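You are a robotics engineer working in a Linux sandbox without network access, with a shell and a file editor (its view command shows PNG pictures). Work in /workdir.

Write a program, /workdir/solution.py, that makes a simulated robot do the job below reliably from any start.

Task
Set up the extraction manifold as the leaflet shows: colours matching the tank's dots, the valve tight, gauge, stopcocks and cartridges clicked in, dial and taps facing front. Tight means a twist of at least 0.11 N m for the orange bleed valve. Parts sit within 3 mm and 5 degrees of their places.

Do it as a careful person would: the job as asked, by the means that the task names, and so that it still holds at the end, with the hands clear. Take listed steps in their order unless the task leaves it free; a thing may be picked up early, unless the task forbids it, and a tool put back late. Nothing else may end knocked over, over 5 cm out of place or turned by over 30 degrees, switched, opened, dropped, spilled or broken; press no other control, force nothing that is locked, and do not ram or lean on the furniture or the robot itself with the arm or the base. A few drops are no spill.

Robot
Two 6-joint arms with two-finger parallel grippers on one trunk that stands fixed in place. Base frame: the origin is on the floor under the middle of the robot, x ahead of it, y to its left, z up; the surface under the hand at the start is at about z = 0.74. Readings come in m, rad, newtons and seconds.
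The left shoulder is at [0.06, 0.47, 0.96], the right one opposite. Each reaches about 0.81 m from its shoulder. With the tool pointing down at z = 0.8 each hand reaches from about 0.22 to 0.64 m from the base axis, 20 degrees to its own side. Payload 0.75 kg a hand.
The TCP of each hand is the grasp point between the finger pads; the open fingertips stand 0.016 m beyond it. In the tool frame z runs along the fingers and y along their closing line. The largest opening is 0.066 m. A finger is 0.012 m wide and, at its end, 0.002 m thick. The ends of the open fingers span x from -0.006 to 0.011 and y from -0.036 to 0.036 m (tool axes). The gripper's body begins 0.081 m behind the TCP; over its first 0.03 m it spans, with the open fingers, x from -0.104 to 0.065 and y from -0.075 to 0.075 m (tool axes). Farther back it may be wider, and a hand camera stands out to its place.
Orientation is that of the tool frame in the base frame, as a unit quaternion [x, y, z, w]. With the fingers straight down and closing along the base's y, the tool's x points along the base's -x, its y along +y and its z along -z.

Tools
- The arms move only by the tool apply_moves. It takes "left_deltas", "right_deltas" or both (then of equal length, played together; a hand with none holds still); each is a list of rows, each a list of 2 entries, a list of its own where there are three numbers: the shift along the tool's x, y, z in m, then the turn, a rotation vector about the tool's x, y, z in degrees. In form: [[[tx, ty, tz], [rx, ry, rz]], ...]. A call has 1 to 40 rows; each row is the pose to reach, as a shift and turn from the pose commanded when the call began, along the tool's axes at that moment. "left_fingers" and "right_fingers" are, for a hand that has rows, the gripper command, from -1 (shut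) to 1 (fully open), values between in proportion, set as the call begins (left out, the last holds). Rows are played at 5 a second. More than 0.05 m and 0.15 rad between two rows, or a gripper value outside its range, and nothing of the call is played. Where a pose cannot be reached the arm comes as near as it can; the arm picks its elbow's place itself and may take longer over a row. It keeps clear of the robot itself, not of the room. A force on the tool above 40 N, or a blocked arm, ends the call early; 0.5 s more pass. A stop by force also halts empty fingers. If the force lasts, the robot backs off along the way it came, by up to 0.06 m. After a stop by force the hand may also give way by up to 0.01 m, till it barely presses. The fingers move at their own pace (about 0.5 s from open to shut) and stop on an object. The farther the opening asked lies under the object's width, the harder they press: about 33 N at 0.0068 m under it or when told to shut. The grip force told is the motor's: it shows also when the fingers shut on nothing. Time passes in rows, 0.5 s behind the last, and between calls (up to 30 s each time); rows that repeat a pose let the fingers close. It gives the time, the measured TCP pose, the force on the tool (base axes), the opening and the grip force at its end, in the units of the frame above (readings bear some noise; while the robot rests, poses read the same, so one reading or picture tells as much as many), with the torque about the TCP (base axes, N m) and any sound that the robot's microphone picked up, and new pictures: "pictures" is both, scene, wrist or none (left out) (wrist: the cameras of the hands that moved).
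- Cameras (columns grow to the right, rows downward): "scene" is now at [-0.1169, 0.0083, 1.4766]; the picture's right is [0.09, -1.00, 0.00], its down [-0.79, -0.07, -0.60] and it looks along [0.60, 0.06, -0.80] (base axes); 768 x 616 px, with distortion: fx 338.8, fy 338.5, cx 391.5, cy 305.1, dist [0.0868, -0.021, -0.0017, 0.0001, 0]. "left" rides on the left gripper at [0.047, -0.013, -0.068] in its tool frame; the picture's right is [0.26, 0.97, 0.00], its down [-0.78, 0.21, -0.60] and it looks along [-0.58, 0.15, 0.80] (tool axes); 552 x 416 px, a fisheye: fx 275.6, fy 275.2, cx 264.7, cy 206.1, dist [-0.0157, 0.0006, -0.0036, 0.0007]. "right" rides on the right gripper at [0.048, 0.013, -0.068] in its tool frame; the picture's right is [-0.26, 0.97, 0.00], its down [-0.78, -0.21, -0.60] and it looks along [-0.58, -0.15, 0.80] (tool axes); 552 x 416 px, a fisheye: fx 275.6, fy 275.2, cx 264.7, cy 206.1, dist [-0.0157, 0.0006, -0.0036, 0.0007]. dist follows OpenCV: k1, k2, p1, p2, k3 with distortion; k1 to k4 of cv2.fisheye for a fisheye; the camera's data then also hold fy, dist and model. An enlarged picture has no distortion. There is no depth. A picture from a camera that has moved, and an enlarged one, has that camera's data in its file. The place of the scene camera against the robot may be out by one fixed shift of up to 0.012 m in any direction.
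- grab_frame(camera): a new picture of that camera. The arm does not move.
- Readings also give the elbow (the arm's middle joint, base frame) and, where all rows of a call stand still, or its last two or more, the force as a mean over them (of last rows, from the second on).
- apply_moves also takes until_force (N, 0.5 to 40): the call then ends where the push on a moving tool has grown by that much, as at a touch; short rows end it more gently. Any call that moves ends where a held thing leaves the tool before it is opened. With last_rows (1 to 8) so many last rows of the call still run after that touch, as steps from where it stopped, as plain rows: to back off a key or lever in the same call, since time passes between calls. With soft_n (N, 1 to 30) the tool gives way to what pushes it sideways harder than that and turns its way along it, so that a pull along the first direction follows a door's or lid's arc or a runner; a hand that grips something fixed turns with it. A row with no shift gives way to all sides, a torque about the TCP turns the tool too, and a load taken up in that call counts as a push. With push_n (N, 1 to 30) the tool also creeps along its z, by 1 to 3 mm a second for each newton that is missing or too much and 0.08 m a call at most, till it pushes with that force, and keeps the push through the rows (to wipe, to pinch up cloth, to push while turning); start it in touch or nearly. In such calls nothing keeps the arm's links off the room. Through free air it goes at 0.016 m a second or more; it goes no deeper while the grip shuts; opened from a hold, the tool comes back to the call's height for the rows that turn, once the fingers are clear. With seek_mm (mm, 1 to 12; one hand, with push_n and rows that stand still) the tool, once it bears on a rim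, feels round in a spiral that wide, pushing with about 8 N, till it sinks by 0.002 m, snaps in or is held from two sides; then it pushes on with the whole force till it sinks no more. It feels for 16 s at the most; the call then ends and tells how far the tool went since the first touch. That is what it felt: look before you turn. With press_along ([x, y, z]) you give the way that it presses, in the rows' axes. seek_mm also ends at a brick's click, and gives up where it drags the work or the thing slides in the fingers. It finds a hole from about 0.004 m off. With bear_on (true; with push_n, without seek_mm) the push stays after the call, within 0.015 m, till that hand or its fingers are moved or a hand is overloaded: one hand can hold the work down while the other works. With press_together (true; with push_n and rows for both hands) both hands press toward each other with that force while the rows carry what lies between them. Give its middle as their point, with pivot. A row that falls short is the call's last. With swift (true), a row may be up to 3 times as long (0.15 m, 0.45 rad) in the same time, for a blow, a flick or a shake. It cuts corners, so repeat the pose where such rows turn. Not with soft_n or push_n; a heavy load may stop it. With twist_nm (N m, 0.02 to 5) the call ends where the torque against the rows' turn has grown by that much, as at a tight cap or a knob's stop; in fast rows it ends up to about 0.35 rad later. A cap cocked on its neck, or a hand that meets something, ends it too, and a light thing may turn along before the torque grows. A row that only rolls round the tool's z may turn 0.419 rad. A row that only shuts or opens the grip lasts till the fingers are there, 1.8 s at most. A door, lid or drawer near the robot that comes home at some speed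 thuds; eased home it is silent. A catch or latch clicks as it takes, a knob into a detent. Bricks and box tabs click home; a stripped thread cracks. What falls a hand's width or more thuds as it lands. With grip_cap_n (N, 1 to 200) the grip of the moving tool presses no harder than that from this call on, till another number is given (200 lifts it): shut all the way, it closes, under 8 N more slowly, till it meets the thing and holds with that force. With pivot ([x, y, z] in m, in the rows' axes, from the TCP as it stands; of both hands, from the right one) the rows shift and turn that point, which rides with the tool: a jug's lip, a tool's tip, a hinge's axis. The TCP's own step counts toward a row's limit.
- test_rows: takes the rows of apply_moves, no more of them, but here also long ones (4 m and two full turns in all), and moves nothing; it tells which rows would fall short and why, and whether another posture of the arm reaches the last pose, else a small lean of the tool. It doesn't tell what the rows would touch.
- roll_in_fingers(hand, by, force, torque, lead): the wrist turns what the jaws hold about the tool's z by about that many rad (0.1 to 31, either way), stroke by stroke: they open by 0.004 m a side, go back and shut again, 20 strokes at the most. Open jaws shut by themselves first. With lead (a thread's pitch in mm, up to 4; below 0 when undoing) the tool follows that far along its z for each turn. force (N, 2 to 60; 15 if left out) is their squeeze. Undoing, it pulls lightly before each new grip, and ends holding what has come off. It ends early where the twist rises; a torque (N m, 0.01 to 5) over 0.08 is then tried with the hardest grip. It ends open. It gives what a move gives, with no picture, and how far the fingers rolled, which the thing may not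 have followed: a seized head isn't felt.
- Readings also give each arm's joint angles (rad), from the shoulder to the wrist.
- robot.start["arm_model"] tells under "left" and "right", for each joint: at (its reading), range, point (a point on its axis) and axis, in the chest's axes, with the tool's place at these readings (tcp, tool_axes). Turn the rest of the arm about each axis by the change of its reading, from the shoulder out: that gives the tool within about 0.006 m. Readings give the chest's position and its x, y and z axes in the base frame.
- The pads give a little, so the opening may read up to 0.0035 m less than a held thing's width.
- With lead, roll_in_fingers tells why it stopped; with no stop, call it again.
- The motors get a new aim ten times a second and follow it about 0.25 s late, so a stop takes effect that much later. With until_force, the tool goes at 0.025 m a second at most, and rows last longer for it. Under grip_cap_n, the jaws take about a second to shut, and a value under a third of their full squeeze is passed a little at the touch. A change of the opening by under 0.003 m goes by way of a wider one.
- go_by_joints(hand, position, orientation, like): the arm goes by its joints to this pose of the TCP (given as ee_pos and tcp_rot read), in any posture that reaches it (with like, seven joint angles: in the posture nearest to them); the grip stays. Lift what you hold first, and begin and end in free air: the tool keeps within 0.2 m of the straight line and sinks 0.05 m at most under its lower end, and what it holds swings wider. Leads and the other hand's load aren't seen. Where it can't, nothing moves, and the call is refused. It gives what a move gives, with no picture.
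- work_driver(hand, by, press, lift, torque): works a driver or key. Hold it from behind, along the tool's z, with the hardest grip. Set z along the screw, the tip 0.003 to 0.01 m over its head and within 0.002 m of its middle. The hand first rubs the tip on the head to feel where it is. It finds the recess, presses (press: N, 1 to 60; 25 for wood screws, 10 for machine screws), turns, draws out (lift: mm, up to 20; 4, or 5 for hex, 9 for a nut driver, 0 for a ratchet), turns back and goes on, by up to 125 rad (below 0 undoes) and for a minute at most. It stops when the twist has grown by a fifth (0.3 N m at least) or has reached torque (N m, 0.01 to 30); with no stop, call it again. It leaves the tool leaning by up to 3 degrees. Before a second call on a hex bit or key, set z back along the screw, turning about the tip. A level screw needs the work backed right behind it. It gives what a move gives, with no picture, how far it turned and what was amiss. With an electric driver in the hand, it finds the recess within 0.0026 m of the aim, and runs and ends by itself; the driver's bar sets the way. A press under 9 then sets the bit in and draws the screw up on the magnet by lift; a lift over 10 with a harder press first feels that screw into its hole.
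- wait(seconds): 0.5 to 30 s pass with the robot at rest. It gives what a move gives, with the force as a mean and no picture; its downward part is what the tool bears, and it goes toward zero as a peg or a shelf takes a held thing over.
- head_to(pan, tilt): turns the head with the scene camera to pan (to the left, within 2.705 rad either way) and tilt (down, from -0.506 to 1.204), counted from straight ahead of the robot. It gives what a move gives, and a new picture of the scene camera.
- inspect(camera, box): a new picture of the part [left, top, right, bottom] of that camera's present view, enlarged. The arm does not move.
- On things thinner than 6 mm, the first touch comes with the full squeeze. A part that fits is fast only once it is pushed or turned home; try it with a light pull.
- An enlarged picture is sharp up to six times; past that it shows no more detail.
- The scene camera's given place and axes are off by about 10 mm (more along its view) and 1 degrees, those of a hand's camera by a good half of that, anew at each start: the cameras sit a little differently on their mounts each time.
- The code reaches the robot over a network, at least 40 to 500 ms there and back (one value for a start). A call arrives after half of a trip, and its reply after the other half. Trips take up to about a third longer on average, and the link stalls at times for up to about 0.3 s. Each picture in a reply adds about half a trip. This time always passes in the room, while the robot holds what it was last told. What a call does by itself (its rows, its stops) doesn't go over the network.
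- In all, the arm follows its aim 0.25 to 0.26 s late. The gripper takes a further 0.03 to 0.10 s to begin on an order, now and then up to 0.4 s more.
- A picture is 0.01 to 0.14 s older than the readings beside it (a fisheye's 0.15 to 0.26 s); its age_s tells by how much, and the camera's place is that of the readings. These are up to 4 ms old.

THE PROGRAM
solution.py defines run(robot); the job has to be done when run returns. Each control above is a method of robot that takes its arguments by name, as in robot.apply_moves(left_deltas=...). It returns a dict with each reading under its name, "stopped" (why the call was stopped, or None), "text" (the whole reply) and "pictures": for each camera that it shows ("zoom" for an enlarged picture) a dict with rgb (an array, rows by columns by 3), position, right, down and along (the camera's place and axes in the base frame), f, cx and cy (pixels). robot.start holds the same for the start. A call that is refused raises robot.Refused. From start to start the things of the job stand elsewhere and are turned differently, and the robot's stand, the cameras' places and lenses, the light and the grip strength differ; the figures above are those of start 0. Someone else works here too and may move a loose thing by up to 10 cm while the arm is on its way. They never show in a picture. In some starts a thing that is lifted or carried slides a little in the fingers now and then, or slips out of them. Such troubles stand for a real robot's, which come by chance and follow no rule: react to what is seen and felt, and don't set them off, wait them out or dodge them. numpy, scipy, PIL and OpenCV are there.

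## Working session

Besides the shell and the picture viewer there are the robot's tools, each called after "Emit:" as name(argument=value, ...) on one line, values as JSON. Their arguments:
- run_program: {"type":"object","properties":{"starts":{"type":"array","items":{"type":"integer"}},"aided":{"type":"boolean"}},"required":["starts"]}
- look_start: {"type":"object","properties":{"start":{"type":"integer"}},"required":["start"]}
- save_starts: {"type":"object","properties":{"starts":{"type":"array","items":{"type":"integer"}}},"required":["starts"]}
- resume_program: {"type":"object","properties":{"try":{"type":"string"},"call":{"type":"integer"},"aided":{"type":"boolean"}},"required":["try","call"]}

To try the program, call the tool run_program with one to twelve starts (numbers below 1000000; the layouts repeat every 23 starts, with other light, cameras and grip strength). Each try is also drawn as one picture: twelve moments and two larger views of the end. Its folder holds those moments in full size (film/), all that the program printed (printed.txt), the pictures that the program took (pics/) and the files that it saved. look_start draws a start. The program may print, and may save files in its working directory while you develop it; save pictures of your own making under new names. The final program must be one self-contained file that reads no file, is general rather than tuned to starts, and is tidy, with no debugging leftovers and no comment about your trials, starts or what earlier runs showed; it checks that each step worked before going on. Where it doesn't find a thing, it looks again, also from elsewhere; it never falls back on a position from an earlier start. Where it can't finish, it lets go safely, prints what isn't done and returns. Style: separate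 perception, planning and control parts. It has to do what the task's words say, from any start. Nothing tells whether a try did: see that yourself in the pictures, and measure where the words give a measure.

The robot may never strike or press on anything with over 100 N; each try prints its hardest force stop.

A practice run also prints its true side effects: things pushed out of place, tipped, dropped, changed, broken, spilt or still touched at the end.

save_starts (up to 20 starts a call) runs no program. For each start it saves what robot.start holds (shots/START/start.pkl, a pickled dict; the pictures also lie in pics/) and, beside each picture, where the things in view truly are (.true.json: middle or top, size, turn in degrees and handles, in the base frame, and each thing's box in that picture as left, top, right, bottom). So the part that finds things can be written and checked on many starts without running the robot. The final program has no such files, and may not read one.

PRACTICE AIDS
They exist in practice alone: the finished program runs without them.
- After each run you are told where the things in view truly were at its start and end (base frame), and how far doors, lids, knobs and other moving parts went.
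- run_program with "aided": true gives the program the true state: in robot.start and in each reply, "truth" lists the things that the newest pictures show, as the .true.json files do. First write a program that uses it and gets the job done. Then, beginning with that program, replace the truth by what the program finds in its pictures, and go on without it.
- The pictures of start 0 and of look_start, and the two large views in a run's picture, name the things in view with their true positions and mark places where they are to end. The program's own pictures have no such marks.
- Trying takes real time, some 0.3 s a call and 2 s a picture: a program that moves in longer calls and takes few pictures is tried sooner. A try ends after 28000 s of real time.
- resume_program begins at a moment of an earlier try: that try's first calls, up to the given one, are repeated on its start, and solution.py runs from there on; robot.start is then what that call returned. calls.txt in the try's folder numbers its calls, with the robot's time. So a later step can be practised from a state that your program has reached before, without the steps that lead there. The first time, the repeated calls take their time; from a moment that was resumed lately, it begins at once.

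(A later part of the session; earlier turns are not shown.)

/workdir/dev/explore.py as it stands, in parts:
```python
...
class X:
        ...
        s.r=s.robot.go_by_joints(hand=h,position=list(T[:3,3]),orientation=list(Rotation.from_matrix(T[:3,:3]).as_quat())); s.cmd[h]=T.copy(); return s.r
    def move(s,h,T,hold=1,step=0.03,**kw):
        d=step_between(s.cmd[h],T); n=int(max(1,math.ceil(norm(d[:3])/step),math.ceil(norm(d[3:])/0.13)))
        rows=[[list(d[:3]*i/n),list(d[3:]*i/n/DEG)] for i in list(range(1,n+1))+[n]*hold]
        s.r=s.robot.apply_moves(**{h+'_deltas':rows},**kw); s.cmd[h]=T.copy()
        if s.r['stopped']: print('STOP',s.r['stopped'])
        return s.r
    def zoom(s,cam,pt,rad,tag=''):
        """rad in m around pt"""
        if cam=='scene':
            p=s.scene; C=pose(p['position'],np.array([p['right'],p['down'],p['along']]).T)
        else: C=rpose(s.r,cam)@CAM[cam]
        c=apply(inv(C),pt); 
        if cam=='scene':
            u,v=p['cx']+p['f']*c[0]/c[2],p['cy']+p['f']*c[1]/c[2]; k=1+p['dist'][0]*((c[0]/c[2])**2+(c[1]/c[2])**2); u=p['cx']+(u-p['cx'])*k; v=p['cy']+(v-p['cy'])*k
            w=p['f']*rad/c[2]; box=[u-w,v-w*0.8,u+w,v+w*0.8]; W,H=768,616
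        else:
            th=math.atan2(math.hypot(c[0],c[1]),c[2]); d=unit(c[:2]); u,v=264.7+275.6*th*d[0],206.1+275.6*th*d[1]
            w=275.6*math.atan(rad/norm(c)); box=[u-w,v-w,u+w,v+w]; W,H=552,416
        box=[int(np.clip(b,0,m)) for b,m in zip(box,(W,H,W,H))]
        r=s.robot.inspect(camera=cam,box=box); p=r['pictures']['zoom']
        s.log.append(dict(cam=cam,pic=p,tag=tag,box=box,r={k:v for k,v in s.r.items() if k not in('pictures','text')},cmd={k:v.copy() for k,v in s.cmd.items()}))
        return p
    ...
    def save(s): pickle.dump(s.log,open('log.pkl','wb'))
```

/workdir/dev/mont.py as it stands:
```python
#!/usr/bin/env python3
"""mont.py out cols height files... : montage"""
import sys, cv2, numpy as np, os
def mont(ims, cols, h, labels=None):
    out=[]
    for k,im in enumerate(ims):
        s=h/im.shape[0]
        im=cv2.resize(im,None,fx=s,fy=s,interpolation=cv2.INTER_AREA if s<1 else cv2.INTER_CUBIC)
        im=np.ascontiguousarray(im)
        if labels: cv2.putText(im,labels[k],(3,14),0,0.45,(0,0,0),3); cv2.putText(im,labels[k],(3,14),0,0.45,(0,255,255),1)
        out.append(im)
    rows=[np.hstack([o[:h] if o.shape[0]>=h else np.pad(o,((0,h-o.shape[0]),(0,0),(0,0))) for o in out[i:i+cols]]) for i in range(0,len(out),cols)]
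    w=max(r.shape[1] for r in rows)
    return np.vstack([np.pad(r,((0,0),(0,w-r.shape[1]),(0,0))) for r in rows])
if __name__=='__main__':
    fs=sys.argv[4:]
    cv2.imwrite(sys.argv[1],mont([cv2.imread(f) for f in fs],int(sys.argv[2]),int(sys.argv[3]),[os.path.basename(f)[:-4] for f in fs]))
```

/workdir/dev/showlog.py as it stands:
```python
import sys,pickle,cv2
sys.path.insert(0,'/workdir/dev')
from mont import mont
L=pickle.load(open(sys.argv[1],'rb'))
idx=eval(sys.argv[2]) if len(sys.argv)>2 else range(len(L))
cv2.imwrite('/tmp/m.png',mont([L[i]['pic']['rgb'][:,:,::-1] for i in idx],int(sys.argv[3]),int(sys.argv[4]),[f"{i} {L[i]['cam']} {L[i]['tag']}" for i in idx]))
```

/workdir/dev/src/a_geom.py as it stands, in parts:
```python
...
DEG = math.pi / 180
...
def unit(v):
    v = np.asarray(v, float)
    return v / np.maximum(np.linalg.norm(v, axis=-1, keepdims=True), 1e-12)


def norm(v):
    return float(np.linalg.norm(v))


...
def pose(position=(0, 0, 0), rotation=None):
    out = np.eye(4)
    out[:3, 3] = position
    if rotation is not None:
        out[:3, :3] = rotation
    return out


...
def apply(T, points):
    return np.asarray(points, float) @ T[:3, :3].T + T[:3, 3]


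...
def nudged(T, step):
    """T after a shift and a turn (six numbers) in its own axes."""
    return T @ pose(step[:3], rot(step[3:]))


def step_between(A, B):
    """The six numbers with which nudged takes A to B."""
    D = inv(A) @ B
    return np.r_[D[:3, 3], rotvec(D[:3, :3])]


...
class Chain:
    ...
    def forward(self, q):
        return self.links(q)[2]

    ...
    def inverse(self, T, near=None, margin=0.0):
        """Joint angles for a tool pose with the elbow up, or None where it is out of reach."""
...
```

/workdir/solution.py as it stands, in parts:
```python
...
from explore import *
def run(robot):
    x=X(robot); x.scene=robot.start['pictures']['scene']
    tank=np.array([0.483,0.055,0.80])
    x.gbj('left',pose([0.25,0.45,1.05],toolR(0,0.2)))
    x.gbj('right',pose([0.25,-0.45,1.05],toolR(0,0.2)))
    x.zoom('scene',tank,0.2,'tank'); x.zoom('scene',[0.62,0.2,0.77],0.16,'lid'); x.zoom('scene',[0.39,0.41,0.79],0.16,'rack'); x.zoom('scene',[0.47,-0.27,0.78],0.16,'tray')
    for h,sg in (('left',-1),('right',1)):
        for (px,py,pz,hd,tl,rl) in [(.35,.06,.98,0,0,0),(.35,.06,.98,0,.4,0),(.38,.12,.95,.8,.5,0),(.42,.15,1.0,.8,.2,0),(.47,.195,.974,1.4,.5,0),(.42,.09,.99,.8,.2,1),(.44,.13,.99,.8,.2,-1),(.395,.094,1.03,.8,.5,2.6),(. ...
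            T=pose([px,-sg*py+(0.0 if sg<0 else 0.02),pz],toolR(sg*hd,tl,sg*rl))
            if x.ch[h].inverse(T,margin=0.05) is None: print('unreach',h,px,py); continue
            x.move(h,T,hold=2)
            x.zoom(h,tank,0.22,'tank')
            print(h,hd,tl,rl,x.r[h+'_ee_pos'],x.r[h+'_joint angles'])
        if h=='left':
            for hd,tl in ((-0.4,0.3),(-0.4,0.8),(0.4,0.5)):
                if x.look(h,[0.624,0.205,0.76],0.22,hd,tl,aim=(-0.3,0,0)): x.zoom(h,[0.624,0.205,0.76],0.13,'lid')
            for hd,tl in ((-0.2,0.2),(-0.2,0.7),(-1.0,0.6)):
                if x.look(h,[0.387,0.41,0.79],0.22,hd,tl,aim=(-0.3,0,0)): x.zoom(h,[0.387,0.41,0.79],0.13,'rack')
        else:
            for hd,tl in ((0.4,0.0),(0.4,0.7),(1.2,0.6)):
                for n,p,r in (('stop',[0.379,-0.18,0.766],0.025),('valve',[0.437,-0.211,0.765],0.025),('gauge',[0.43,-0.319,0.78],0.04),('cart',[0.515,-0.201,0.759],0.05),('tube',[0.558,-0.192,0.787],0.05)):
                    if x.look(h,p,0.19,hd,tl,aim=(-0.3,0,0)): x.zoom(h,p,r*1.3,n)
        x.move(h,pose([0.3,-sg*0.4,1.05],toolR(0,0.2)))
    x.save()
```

View /tmp/m.png

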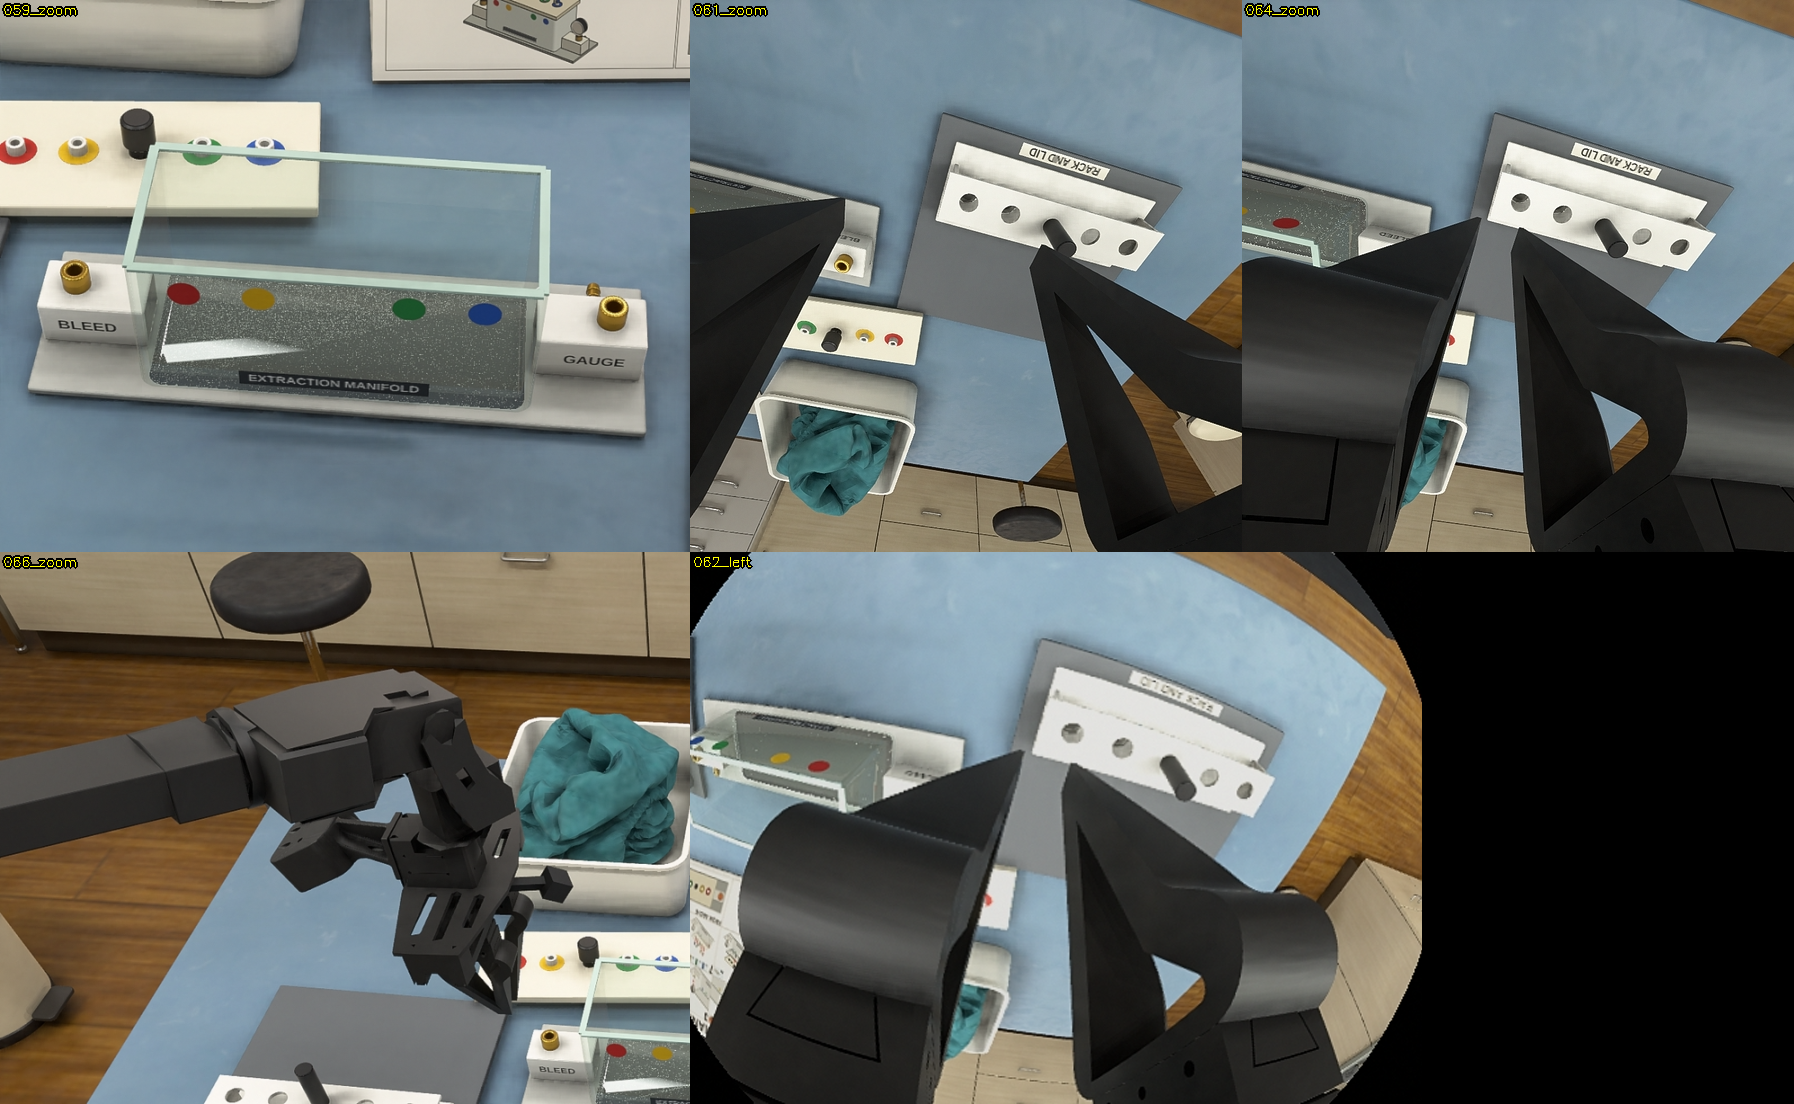

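```bash
cd /workdir; python3 - <<'EOF'
import re
s=open('dev/explore.py').read()
a=s.index("    def move(s,h,T"); b=s.index("    def zoom(")
s=s[:a]+'''    def move(s,h,T,hold=1,step=0.03,joint=True,**kw):
        ch=s.ch[h]; qa=ch.inverse(s.cmd[h]); qb=ch.inverse(T)
        d=step_between(s.cmd[h],T); n=int(max(1,math.ceil(norm(d[:3])/step),math.ceil(norm(d[3:])/0.12)))
        if joint and qa is not None and qb is not None:
            while True:
                P=[ch.forward(qa+(qb-qa)*i/n) for i in range(n+1)]
                st=np.array([step_between(a,b) for a,b in zip(P,P[1:])])
                if np.linalg.norm(st[:,:3],axis=1).max()<=step*1.2 and np.linalg.norm(st[:,3:],axis=1).max()<0.14: break
                n+=1
            P=P[1:]
        else: P=[nudged(s.cmd[h],d*i/n) for i in range(1,n+1)]
        P=P+[T]*hold
        while P:
            part,P=P[:20],P[20:]
            rows=[[list(d[:3]),list(d[3:]/DEG)] for d in (step_between(s.cmd[h],p) for p in part)]
            s.r=s.robot.apply_moves(**{h+'_deltas':rows},**kw); s.cmd[h]=part[-1].copy()
            if s.r['stopped']: print('STOP',s.r['stopped']); break
        return s.r
'''+s[b:]
open('dev/explore.py','w').write(s)
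s=open('solution.py').read()
s=s.replace("def run(robot):\n    x=X(robot);","def run(robot):\n    x=X(robot)\n    try: go(x,robot)\n    finally: x.save()\ndef go(x,robot):\n   ").replace(".8,.5,2.6",".8,.5,-2.6").replace("print(h,hd,tl,rl,x.r[h+'_ee_pos'],x.r[h+'_joint angles'])","pass")
open('solution.py','w').write(s)
EOF
rm /tmp/m.png
```

```text
(no output)
```

Emit:
run_program(starts=[0])

```text
start 0: the program ran to its end; ended at 146 s after 101 calls; force stops 0; side effects: none; picture: runs/005_start0/film.png
truly, at the start (base frame, m): white tube rack middle [0.387, 0.41, 0.794], turned -91.0 degrees; cream manifold lid middle [0.624, 0.205, 0.764], turned -85.0 degrees; red collection tube middle [0.551, -0.299, 0.787], turned -94.0 degrees; yellow collection tube middle [0.558, -0.192, 0.787], turned -94.0 degrees; green collection tube middle [0.547, -0.353, 0.787], turned -94.0 degrees; blue collection tube middle [0.554, -0.245, 0.787], turned -94.0 degrees; red stopcock middle [0.376, -0.234, 0.766], turned -94.0 degrees; red extraction cartridge middle [0.487, -0.349, 0.786], turned -94.0 degrees; yellow stopcock middle [0.369, -0.342, 0.766], turned -94.0 degrees; yellow extraction cartridge middle [0.491, -0.295, 0.786], turned -94.0 degrees; green stopcock middle [0.379, -0.18, 0.766], turned -94.0 degrees; green extraction cartridge middle [0.494, -0.242, 0.786], turned -94.0 degrees; blue stopcock middle [0.394, -0.292, 0.765], turned 147.0 degrees; blue extraction cartridge middle [0.515, -0.201, 0.759], turned -57.0 degrees; vacuum gauge middle [0.43, -0.319, 0.78], turned -94.0 degrees; orange bleed valve middle [0.437, -0.211, 0.765], turned -94.0 degrees
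truly, at the end (base frame, m): white tube rack middle [0.387, 0.41, 0.794], turned -91.0 degrees; cream manifold lid middle [0.624, 0.205, 0.764], turned -85.0 degrees; red collection tube middle [0.551, -0.299, 0.787], turned -94.0 degrees; yellow collection tube middle [0.558, -0.192, 0.787], turned -94.0 degrees; green collection tube middle [0.547, -0.353, 0.787], turned -94.0 degrees; blue collection tube middle [0.554, -0.245, 0.787], turned -94.0 degrees; red stopcock middle [0.376, -0.234, 0.766], turned -94.0 degrees; red extraction cartridge middle [0.486, -0.349, 0.786], turned -85.0 degrees; yellow stopcock middle [0.369, -0.342, 0.766], turned -94.0 degrees; yellow extraction cartridge middle [0.491, -0.295, 0.786], turned -94.0 degrees; green stopcock middle [0.379, -0.18, 0.766], turned -94.0 degrees; green extraction cartridge middle [0.494, -0.242, 0.786], turned -94.0 degrees; blue stopcock middle [0.394, -0.292, 0.765], turned 147.0 degrees; blue extraction cartridge middle [0.515, -0.201, 0.759], turned -57.0 degrees; vacuum gauge middle [0.43, -0.319, 0.78], turned -94.0 degrees; orange bleed valve middle [0.437, -0.211, 0.765], turned -94.0 degrees
```

```bash
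cd /workdir; python3 dev/showlog.py $(ls -d runs/*/ | tail -1)log.pkl "range(len(L))" 8 240
```

```text
(no output)
```

View /tmp/m.png

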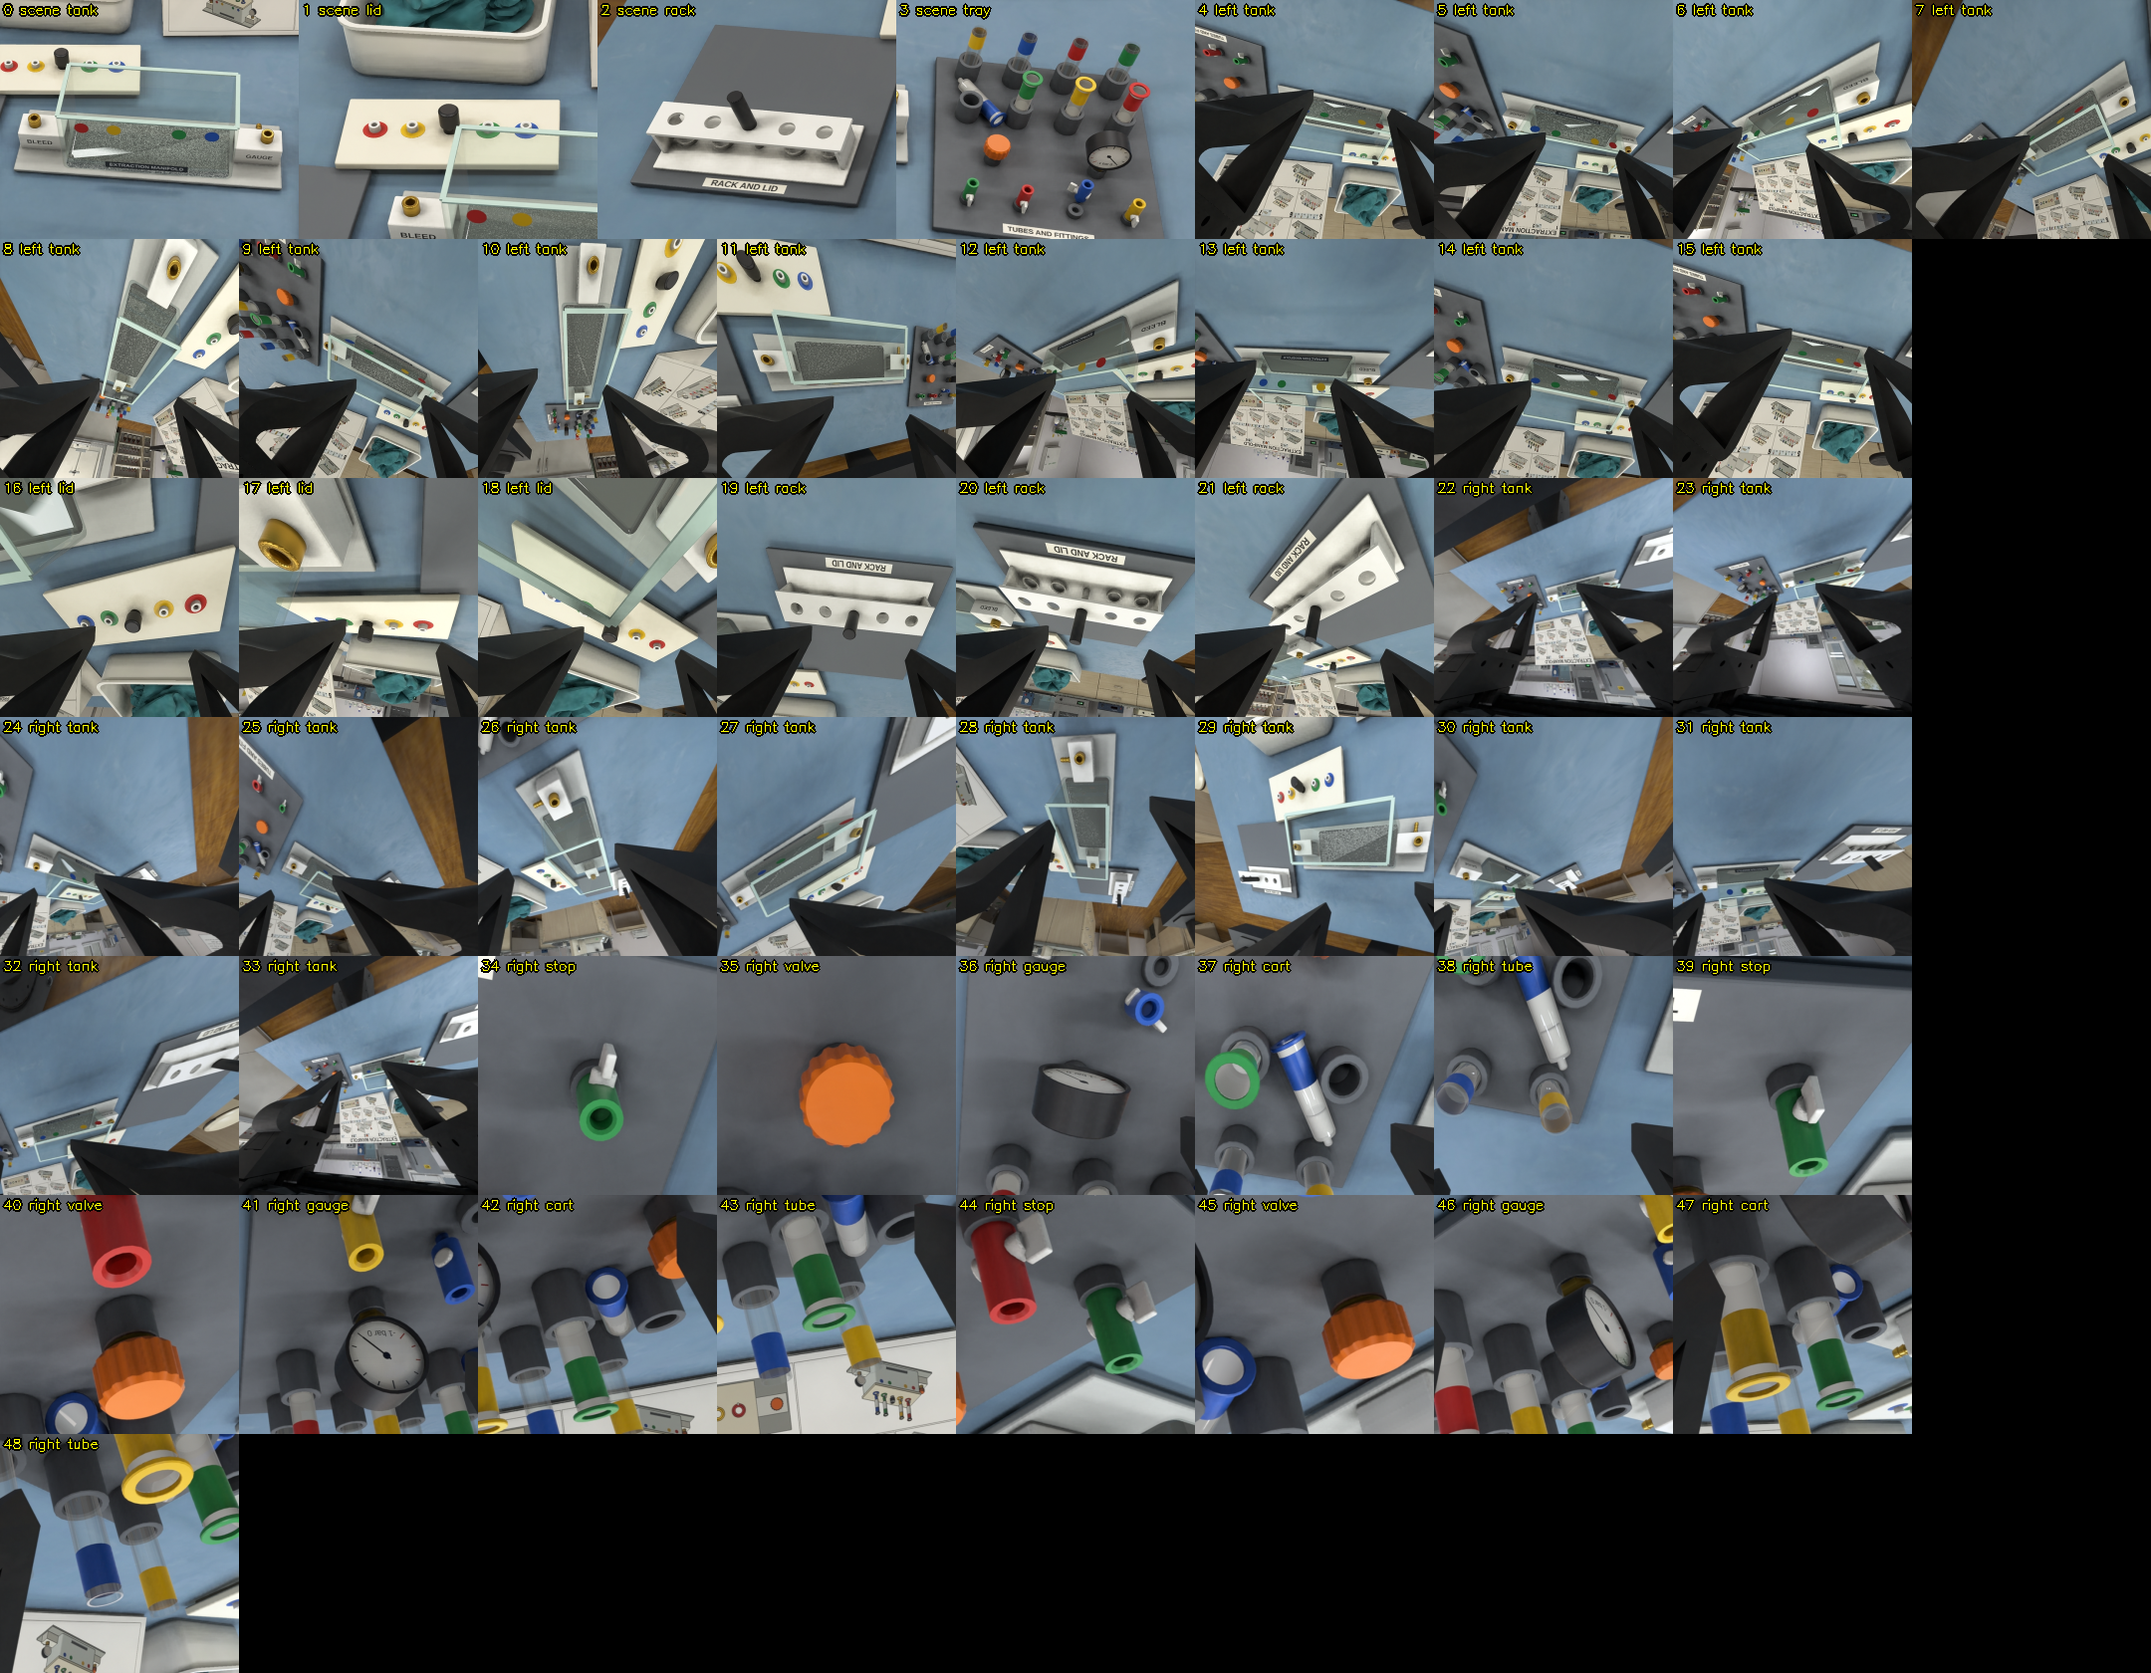

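```bash
cd /workdir; python3 dev/showlog.py runs/005_start0/log.pkl "[8,28,11,20,19,16]" 3 552
```

```text
(no output)
```

View /tmp/m.png

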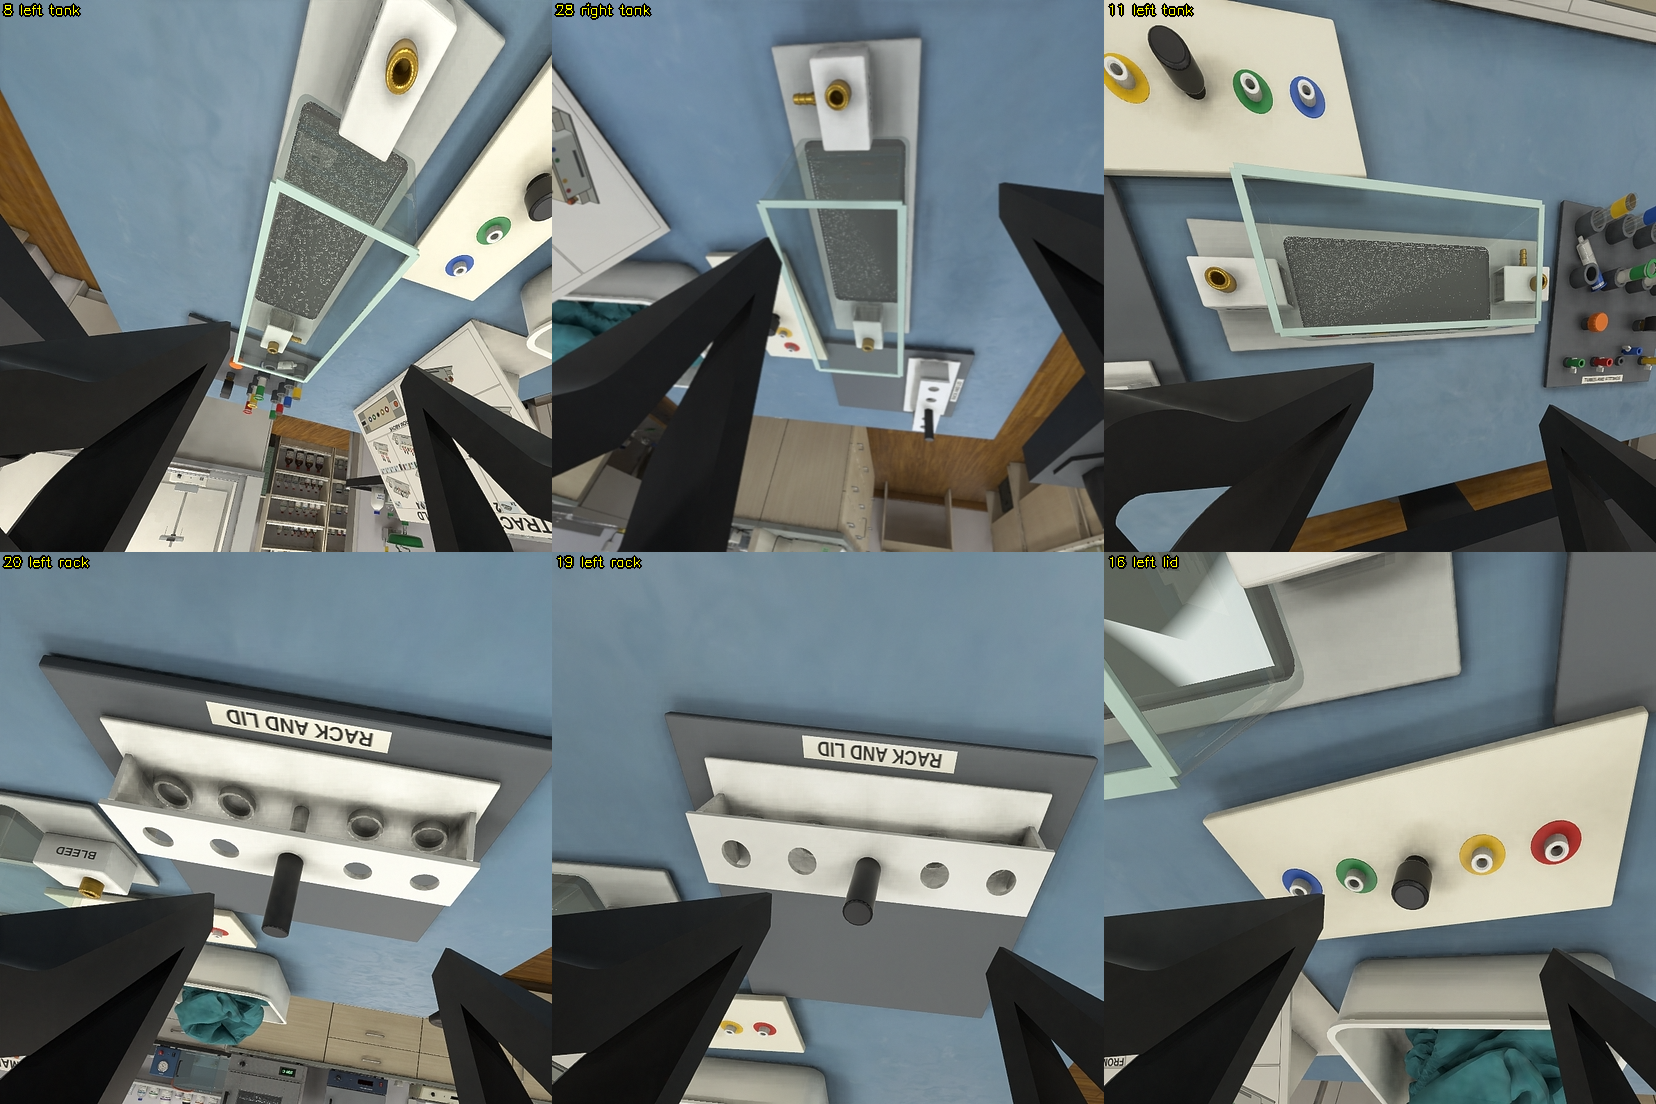

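```bash
cd /workdir; cat > dev/src/b_solid.py <<'EOF'
# ======================================================================================
# Shapes
# ======================================================================================

(UNKNOWN, RED, YELLOW, GREEN, BLUE, ORANGE, BRASS, WHITE, BLACK, GREY, MINT, TABLE, HOLE, CLEAR,
 ROBOT) = range(15)
COLOURS = {RED: 'red', YELLOW: 'yellow', GREEN: 'green', BLUE: 'blue'}


class Shape:
    """Six-sided blocks and round rods in a thing's own frame."""

    FACES = [(0, 1, 3, 2), (4, 6, 7, 5), (0, 4, 5, 1), (2, 3, 7, 6), (0, 2, 6, 4), (1, 5, 7, 3)]
    EDGES = [(i, i | b) for i in range(8) for b in (1, 2, 4) if not i & b]

    def __init__(self):
        self.blocks, self.rods = [], []

    def block(self, corners, paint, traced=True):
        """Corners in mm, in the order of a box's: z changes fastest, then y, then x."""
        self.blocks.append((np.array(corners, float) * MM, paint, traced))

    def box(self, x, y, z, paint, traced=True):
        self.block(list(itertools.product(sorted(x), sorted(y), sorted(z))), paint, traced)

    def rod(self, a, b, radius, paint, bore=0.0, traced=True):
        self.rods.append((np.array(a, float) * MM, np.array(b, float) * MM, radius * MM, bore * MM, paint, traced))

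    def post(self, x, y, z, radius, paint, bore=0.0, traced=True):
        self.rod((x, y, z[0]), (x, y, z[1]), radius, paint, bore, traced)

    def done(self):
        corners = np.array([b[0] for b in self.blocks]).reshape(-1, 8, 3)
        quads = corners[:, self.FACES]
        normals = unit(np.cross(quads[:, :, 2] - quads[:, :, 0], quads[:, :, 3] - quads[:, :, 1]))
        outward = np.sign(np.einsum('kfi,kfi->kf', normals, quads.mean(2) - corners.mean(1)[:, None]))
        self.normals = normals * outward[..., None]
        self.offsets = np.einsum('kfi,kfi->kf', self.normals, quads.mean(2))
        self.lines = corners[[b[2] for b in self.blocks]][:, self.EDGES].reshape(-1, 2, 3)
        self.base, self.top = (np.array([r[i] for r in self.rods]).reshape(-1, 3) for i in (0, 1))
        self.radius, self.bore = (np.array([r[i] for r in self.rods]) for i in (2, 3))
        self.traced = np.array([r[5] for r in self.rods], bool)
        self.length = np.linalg.norm(self.top - self.base, axis=1)
        self.axis = unit(self.top - self.base)
        self.paints = np.array([b[1] for b in self.blocks] + [r[4] for r in self.rods])
        points = np.vstack([corners.reshape(-1, 3), self.base, self.top])
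        self.middle = (points.min(0) + points.max(0)) / 2
        self.reach = np.linalg.norm(points - self.middle, axis=1).max() + self.radius.max(initial=0)
        return self

    def cast(self, eye, rays):
        """Distance to the first solid along each unit ray, and its paint."""
        with np.errstate(divide='ignore', invalid='ignore'):
            slope = (rays @ self.normals.reshape(-1, 3).T).reshape(len(rays), -1, 6)
            t = (self.offsets - self.normals @ eye) / slope
            enter = np.where(slope < 0, t, -np.inf).max(2)
            flat = np.where((enter < np.where(slope > 0, t, np.inf).min(2)) & (enter > 0), enter, np.inf)
            o = eye - self.base
            height, climb = (o * self.axis).sum(1), rays @ self.axis.T
            a, b = 1 - climb ** 2, rays @ o.T - climb * height
            c = (o * o).sum(1) - height ** 2
            root = np.sqrt(b * b - a * (c - self.radius ** 2))
            ends = np.sort([-height / climb, (self.length - height) / climb], axis=0)
            enter = np.maximum((-b - root) / a, ends[0])
            round_ = np.where((enter < np.minimum((root - b) / a, ends[1])) & (enter > 0), enter, np.inf)
            bored = a * enter ** 2 + 2 * b * enter + c < self.bore ** 2
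        both = np.hstack([flat, round_])
        first, rows = both.argmin(1), np.arange(len(rays))
        hole = np.hstack([np.zeros(flat.shape, bool), bored])[rows, first]
        return both[rows, first], np.where(hole, HOLE, self.paints[first])

    def outline(self, eye, spacing):
        """Points on all edges as seen from the eye, about an angle of spacing apart, and the edges' directions."""
        base, top, axis, radius, bore = (v[self.traced] for v in (self.base, self.top, self.axis, self.radius, self.bore))
        to_eye = eye - base
        to_eye -= axis * (to_eye * axis).sum(1, keepdims=True)
        u = unit(to_eye + 1e-9)
        v = np.cross(axis, u)
        k = np.minimum(radius / np.maximum(np.linalg.norm(to_eye, axis=1), 1e-9), 1)[:, None]
        sides = [radius[:, None] * (k * u + s * np.sqrt(1 - k * k) * v) for s in (-1, 1)]
        lines = np.vstack([self.lines] + [np.stack([base + s, top + s], 1) for s in sides])
        span = np.linalg.norm(unit(lines[:, 0] - eye) - unit(lines[:, 1] - eye), axis=1)
        which, share = self._spread(np.minimum(np.round(span / spacing), 60))
        run = lines[which, 1] - lines[which, 0]
        points, tangents = lines[which, 0] + run * share, unit(run)
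        centres, radii = np.vstack([base, top, base, top]), np.r_[radius, radius, bore, bore]
        count = np.clip(np.round(2 * math.pi * radii / np.linalg.norm(centres - eye, axis=1) / spacing), 10, 60)
        which, share = self._spread(count * (radii > 0))
        u, v = np.tile(u, (4, 1))[which], np.tile(v, (4, 1))[which]
        c, s = np.cos(2 * math.pi * share), np.sin(2 * math.pi * share)
        return (np.vstack([points, centres[which] + radii[which, None] * (c * u + s * v)]),
                np.vstack([tangents, c * v - s * u]))

    @staticmethod
    def _spread(counts):
        counts = counts.astype(int)
        which = np.repeat(np.arange(len(counts)), counts)
        index = np.arange(len(which)) - np.repeat(np.cumsum(counts) - counts, counts)
        return which, ((index + 0.5) / counts[which])[:, None]

EOF
cat > dev/src/d_fit.py <<'EOF'
# ======================================================================================
# Perception: fitting shapes to pictures
# ======================================================================================


def ramp(value, low, high):
    return np.clip((value - low) / (high - low), 0, 1)


def paint_scores(rgb):
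    """How much each pixel (0 to 1) looks like each paint; the paint is the last index."""
    hsv = cv2.cvtColor(np.ascontiguousarray(rgb, np.float32), cv2.COLOR_RGB2HSV)
    hue, sat, val = hsv[..., 0], hsv[..., 1], hsv[..., 2]

    def hue_near(middle, sure, possible):
        return ramp(np.abs((hue - middle + 180) % 360 - 180), possible, sure)

    lit = ramp(val, 0.10, 0.18)
    out = np.empty(hue.shape + (15,), np.float32)
    out[..., UNKNOWN] = out[..., HOLE] = out[..., CLEAR] = 1
    out[..., RED] = hue_near(356, 11, 19) * ramp(sat, 0.3, 0.5) * lit
    out[..., ORANGE] = hue_near(21, 8, 15) * ramp(sat, 0.35, 0.55) * lit
    out[..., YELLOW] = hue_near(46, 9, 16) * ramp(sat, 0.3, 0.5) * lit
    out[..., BRASS] = hue_near(42, 13, 22) * ramp(sat, 0.3, 0.5) * ramp(val, 0.06, 0.14)
    out[..., GREEN] = hue_near(135, 20, 33) * ramp(sat, 0.25, 0.45) * lit
    out[..., BLUE] = hue_near(223, 10, 18) * ramp(sat, 0.48, 0.64) * lit
    out[..., WHITE] = ramp(sat, 0.32, 0.2) * ramp(val, 0.35, 0.6)
    out[..., BLACK] = out[..., ROBOT] = ramp(val, 0.42, 0.24) * ramp(sat * val, 0.14, 0.07)
    out[..., GREY] = ramp(sat, 0.32, 0.2) * ramp(val, 0.68, 0.55) * ramp(val, 0.08, 0.16)
    out[..., MINT] = hue_near(140, 40, 65) * ramp(sat, 0.02, 0.07) * ramp(sat, 0.4, 0.28) * ramp(val, 0.35, 0.5)
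    out[..., TABLE] = hue_near(209, 14, 25) * ramp(sat, 0.12, 0.22) * ramp(sat, 0.68, 0.55)
    return out


class Frame:
    """A pose that rides on a parent. A thing is a frame with a shape."""

    def __init__(self, local=None, parent=None, shape=None):
        self.local = np.eye(4) if local is None else local.copy()
        self.parent, self.shape = parent, shape

    @property
    def world(self):
        return self.local if self.parent is None else self.parent.world @ self.local

    def rides_on(self, other):
        return self is other or (self.parent is not None and self.parent.rides_on(other))

    def move_to(self, parent):
        """Ride on another parent from now on, without moving."""
        self.local = self.world if parent is None else inv(parent.world) @ self.world
        self.parent = parent


class View:
    """An enlarged picture (these have no distortion) and the frame of the camera that took it."""

    def __init__(self, picture, camera):
        self.image = picture['rgb'].astype(np.float32) / 255
        self.f, self.centre = picture['f'], np.array([picture['cx'], picture['cy']]) - 0.5
        self.size = np.array(self.image.shape[1::-1])
        self.camera = camera
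        self._blurred = {}

    def project(self, points):
        p = apply(inv(self.camera.world), points)
        return self.centre + self.f * p[..., :2] / np.maximum(p[..., 2:], 1e-6)

    def rays(self, pixels):
        p = (np.asarray(pixels, float) - self.centre) / self.f
        return unit(np.concatenate([p, np.ones(p.shape[:-1] + (1,))], -1)) @ self.camera.world[:3, :3].T

    def at_height(self, pixels, z):
        eye, rays = self.camera.world[:3, 3], self.rays(pixels)
        return eye + rays * (z - eye[2]) / rays[..., 2:]

    def holds(self, pixels, margin=0):
        return ((pixels >= margin) & (pixels <= self.size - 1 - margin)).all(-1)

    def colours(self, pixels, blur):
        blur = round(blur * 2) / 2
        if blur not in self._blurred:
            self._blurred[blur] = cv2.GaussianBlur(self.image, (0, 0), max(blur, 0.6))
        return cv2.remap(self._blurred[blur], pixels.astype(np.float32), None, cv2.INTER_LINEAR,
                         borderMode=cv2.BORDER_REPLICATE)

    def cast(self, things, pixels):
        """Distance, paint and index of the thing that each pixel should show."""
        eye, rays = self.camera.world[:3, 3], self.rays(pixels)
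        depth, paint, owner = np.full(len(rays), np.inf), np.full(len(rays), UNKNOWN), np.full(len(rays), -1)
        for k, thing in enumerate(things):
            T = inv(thing.world)
            own_eye, own_rays = apply(T, eye), rays @ T[:3, :3].T
            way = thing.shape.middle - own_eye
            near = np.flatnonzero(way @ way - np.maximum(own_rays @ way, 0) ** 2 < thing.shape.reach ** 2)
            if len(near):
                t, p = thing.shape.cast(own_eye, own_rays[near])
                front = t < depth[near]
                near = near[front]
                depth[near], paint[near], owner[near] = t[front], p[front], k
        return depth, paint, owner


class Edges:
    """The edge points of some things that a view should show, with the paints at their two sides."""

    def __init__(self, view, targets, things, spacing=9):
        self.view, self.targets = view, targets
        C = view.camera.world
        eye = C[:3, 3]
        found = []
        for k, thing in enumerate(targets):
            T = thing.world
            own, along = thing.shape.outline(apply(inv(T), eye), spacing / view.f)
            found.append(np.column_stack([own, apply(T, own), along @ T[:3, :3].T, np.full(len(own), k)]))
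        found = np.vstack(found)
        index = np.flatnonzero(((found[:, 3:6] - eye) @ C[:3, 2] > 0.02) & view.holds(view.project(found[:, 3:6]), 4))
        own, points, along, owner = np.hsplit(found[index], [3, 6, 9])
        pixels = view.project(points)
        normals = unit(view.project(points + along * 1e-5) - pixels)[:, ::-1] * [1, -1]
        distance = np.linalg.norm(points - eye, axis=1)
        gap = np.clip(0.35 * MM * view.f / distance, 1.5, 4)[:, None]
        depth, paint, _ = view.cast(things, np.vstack([pixels, pixels + gap * normals, pixels - gap * normals]))
        depth, paint = depth.reshape(3, -1), paint.reshape(3, -1)
        clear = (depth[0] > distance - 0.4 * MM) & (depth[1:].min(0) > distance - 2 * MM - 6 * gap[:, 0] * distance / view.f)
        keep = clear & (paint[1] != paint[2]) & ~((paint[1:] == HOLE) | (paint[1:] == UNKNOWN) | (paint[1:] == CLEAR)).all(0)
        self.index, self.own, self.owner = index[keep], own[keep], owner[keep, 0].astype(int)
        self.points, self.pixels, self.normals = points[keep], pixels[keep], normals[keep]
        self.paints, self.scale = paint[1:, keep], view.f / distance[keep]

    def __len__(self):
        return len(self.points)

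    def search(self, reach):
        """Look along the normals, so many pixels far, for the three likeliest edges at each point."""
        step = max(0.7, reach / 14)
        side = max(2, round(2.1 / step))
        n = math.ceil(reach / step) + side
        line = self.pixels[:, None] + self.normals[:, None] * (np.arange(-n, n + 1) * step)[None, :, None]
        across = self.normals[:, None, ::-1] * [1.5, -1.5]
        rgb = sum(self.view.colours(line + s * across, 0.6 * step) for s in (-1, 0, 1)) / 3
        change = np.linalg.norm(rgb[:, 2:] - rgb[:, :-2], axis=2)
        level = rgb[:, 1:-1].max(2)
        scores, rows = paint_scores(rgb), np.arange(len(self))
        first, second = scores[rows, :, self.paints[0]], scores[rows, :, self.paints[1]]
        vague = np.isin(self.paints, (UNKNOWN, HOLE, CLEAR))[..., None]
        first, second = np.where(vague[0], 1 - 0.8 * second, first), np.where(vague[1], 1 - 0.8 * first, second)
        before, here, after = (change[:, side - 1 + k:change.shape[1] - side + 1 + k] for k in (-1, 0, 1))
        worth = (ramp(here / (0.15 + level[:, side - 1:level.shape[1] - side + 1]), 0.02, 0.2)
                 * (0.03 + first[:, 2 * side:]) * (0.15 + second[:, :-2 * side]) ** 1
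                 * (here > before) * (here >= after) * self.view.holds(line[:, side:-side], 2))
        worth = worth * np.sqrt(here / (here.max(1, keepdims=True) + 1e-6))
        best = np.argsort(-worth, axis=1)[:, :3]
        before, here, after, self.worth = (np.take_along_axis(v, best, 1) for v in (before, here, after, worth))
        fine = np.clip(0.5 * (before - after) / np.minimum(before - 2 * here + after, -1e-9), -0.5, 0.5)
        self.offsets = (best - (n - side) + fine) * step

    def slopes(self, frames):
        """How far each point moves along its normal for a step of each frame."""
        C = self.view.camera.world
        p = apply(inv(C), self.points)
        pull = np.column_stack([self.normals, -(self.normals * p[:, :2]).sum(1) / p[:, 2]])
        pull = (pull * self.view.f / p[:, 2:]) @ C[:3, :3].T
        columns = []
        for frame in frames:
            T = frame.world
            sign = np.array([t.rides_on(frame) for t in self.targets], float)[self.owner] - self.view.camera.rides_on(frame)
            own = pull @ T[:3, :3]
            columns.append(sign[:, None] * np.hstack([own, np.cross(apply(inv(T), self.points), own)]))
        return np.hstack(columns)


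class Fit:
    """Moves some frames until the shapes' edges lie on the edges in the pictures.

    sightings: (view, things to trace, all things that may hide them).
    beliefs: for each frame to be moved, the covariance of its present pose, in its own axes.
    """

    ALIKE = 5.0

    def __init__(self, sightings, beliefs):
        self.sightings, self.frames = sightings, list(beliefs)
        self.means = [f.local.copy() for f in self.frames]
        self.prior = np.zeros((6 * len(beliefs),) * 2)
        for k, cov in enumerate(beliefs.values()):
            self.prior[6 * k:6 * k + 6, 6 * k:6 * k + 6] = np.linalg.inv(cov)
        self.info, self.edges = self.prior, []

    def run(self, reaches):
        """One round for each reach: how far, in metres, an edge may lie from where it is expected."""
        for reach in reaches:
            self.edges = [e for e in (Edges(*s) for s in self.sightings) if len(e)]
            if self.edges:
                self._round(reach)
        return self

    def _round(self, reach):
        spans = []
        for e in self.edges:
            pixels = float(np.clip(reach * np.median(e.scale), 3.5, 70))
            e.search(pixels)
            spans.append(np.full(len(e), pixels))
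        J = np.vstack([e.slopes(self.frames) for e in self.edges])
        offsets, worth, scale = (np.concatenate([getattr(e, n) for e in self.edges]) for n in ('offsets', 'worth', 'scale'))
        spans = np.concatenate(spans)
        noise = np.hypot(np.maximum(0.45, spans / 20), 0.1 * MM * scale)
        drift = np.concatenate([step_between(m, f.local) for m, f in zip(self.means, self.frames)])
        step = np.zeros(len(drift))
        for share in (0.6, 0.4, 0.25, 0.15, 0.1, 0.05, 0, 0):
            width = np.hypot(share * spans, 1.5 * noise)
            near = worth * np.exp(-0.5 * ((offsets - (J @ step)[:, None]) / width[:, None]) ** 2)
            total = near.sum(1)
            weight = total / (total + 0.12) / (self.ALIKE * (noise ** 2 + (0.2 * share * spans) ** 2))
            aim = (near * offsets).sum(1) / (total + 1e-12)
            self.info = self.prior + J.T @ (J * weight[:, None])
            step = np.linalg.solve(self.info, J.T @ (weight * aim) - self.prior @ drift)
        for k, frame in enumerate(self.frames):
            frame.local = nudged(frame.local, step[6 * k:6 * k + 6])
        cuts = np.cumsum([len(e) for e in self.edges])[:-1]
        for e, t, a, w in zip(self.edges, np.split(total, cuts), np.split(aim, cuts), np.split(weight, cuts)):
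            e.matched, e.aim, e.weight = t > 0.12, a, w

    def covariance(self, frame):
        k = 6 * self.frames.index(frame)
        return np.linalg.inv(self.info)[k:k + 6, k:k + 6]

    def support(self, things, view=None):
        """The share of the things' expected edge points that were found, and how many these are."""
        found = [e.matched[np.isin(e.owner, [k for k, t in enumerate(e.targets) if t in things])]
                 for e in self.edges if view in (None, e.view)]
        found = np.concatenate(found) if found else np.zeros(0)
        return float(found.sum() / max(len(found), 1)), int(found.sum())


def spread(shift, turn):
    """A pose's covariance from the deviations of its shift (mm) and its turn (degrees), each one number or three."""
    return np.diag(np.r_[np.broadcast_to(shift, 3) * MM, np.broadcast_to(turn, 3) * DEG] ** 2)

EOF
cat > dev/lib.py <<'EOF'
import glob,os,sys,pickle,time,json
_src=''.join(open(f).read() for f in sorted(glob.glob('/workdir/dev/src/*.py')))
open('/tmp/_lib_all.py','w').write(_src)
exec(compile(_src,'/tmp/_lib_all.py','exec'))
sys.path.insert(0,'/workdir/dev')
from mont import mont
np.set_printoptions(suppress=True,linewidth=170,precision=4)
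def campose(p): return pose(p['position'],Rotation.from_matrix(np.array([p['right'],p['down'],p['along']]).T).as_matrix())
def rpose(r,s): return pose(r[s+'_ee_pos'],Rotation.from_quat(r[s+'_tcp_rot']).as_matrix())
def d6(v): return np.r_[v[:3]/MM,v[3:]/DEG].round(2)
def draw(view,targets,things,fit=None,s=1,spacing=5):
    im=np.ascontiguousarray((view.image[:,:,::-1]*255).astype(np.uint8))
    if s!=1: im=cv2.resize(im,None,fx=s,fy=s,interpolation=cv2.INTER_CUBIC)
    e=None
    if fit is not None:
        for x in fit.edges:
            if x.view is view: e=x
    if e is None: e=Edges(view,targets,things,spacing); ok=np.ones(len(e),bool)
    else: ok=e.matched
    px=e.pixels
    if len(e): 
        for k,t in enumerate(e.targets):
            m=e.owner==k; px[m]=view.project(apply(t.world,e.own[m]))
    for p,o in zip(px,ok):
        cv2.circle(im,tuple((((p+0.5)*s-0.5)*16).round().astype(int)),18,(255,0,255) if o else (255,255,0),-1,cv2.LINE_AA,4)
    return im
EOF
python3 dev/showlog.py runs/005_start0/log.pkl "[0,2]" 2 800
```

```text
(no output)
```

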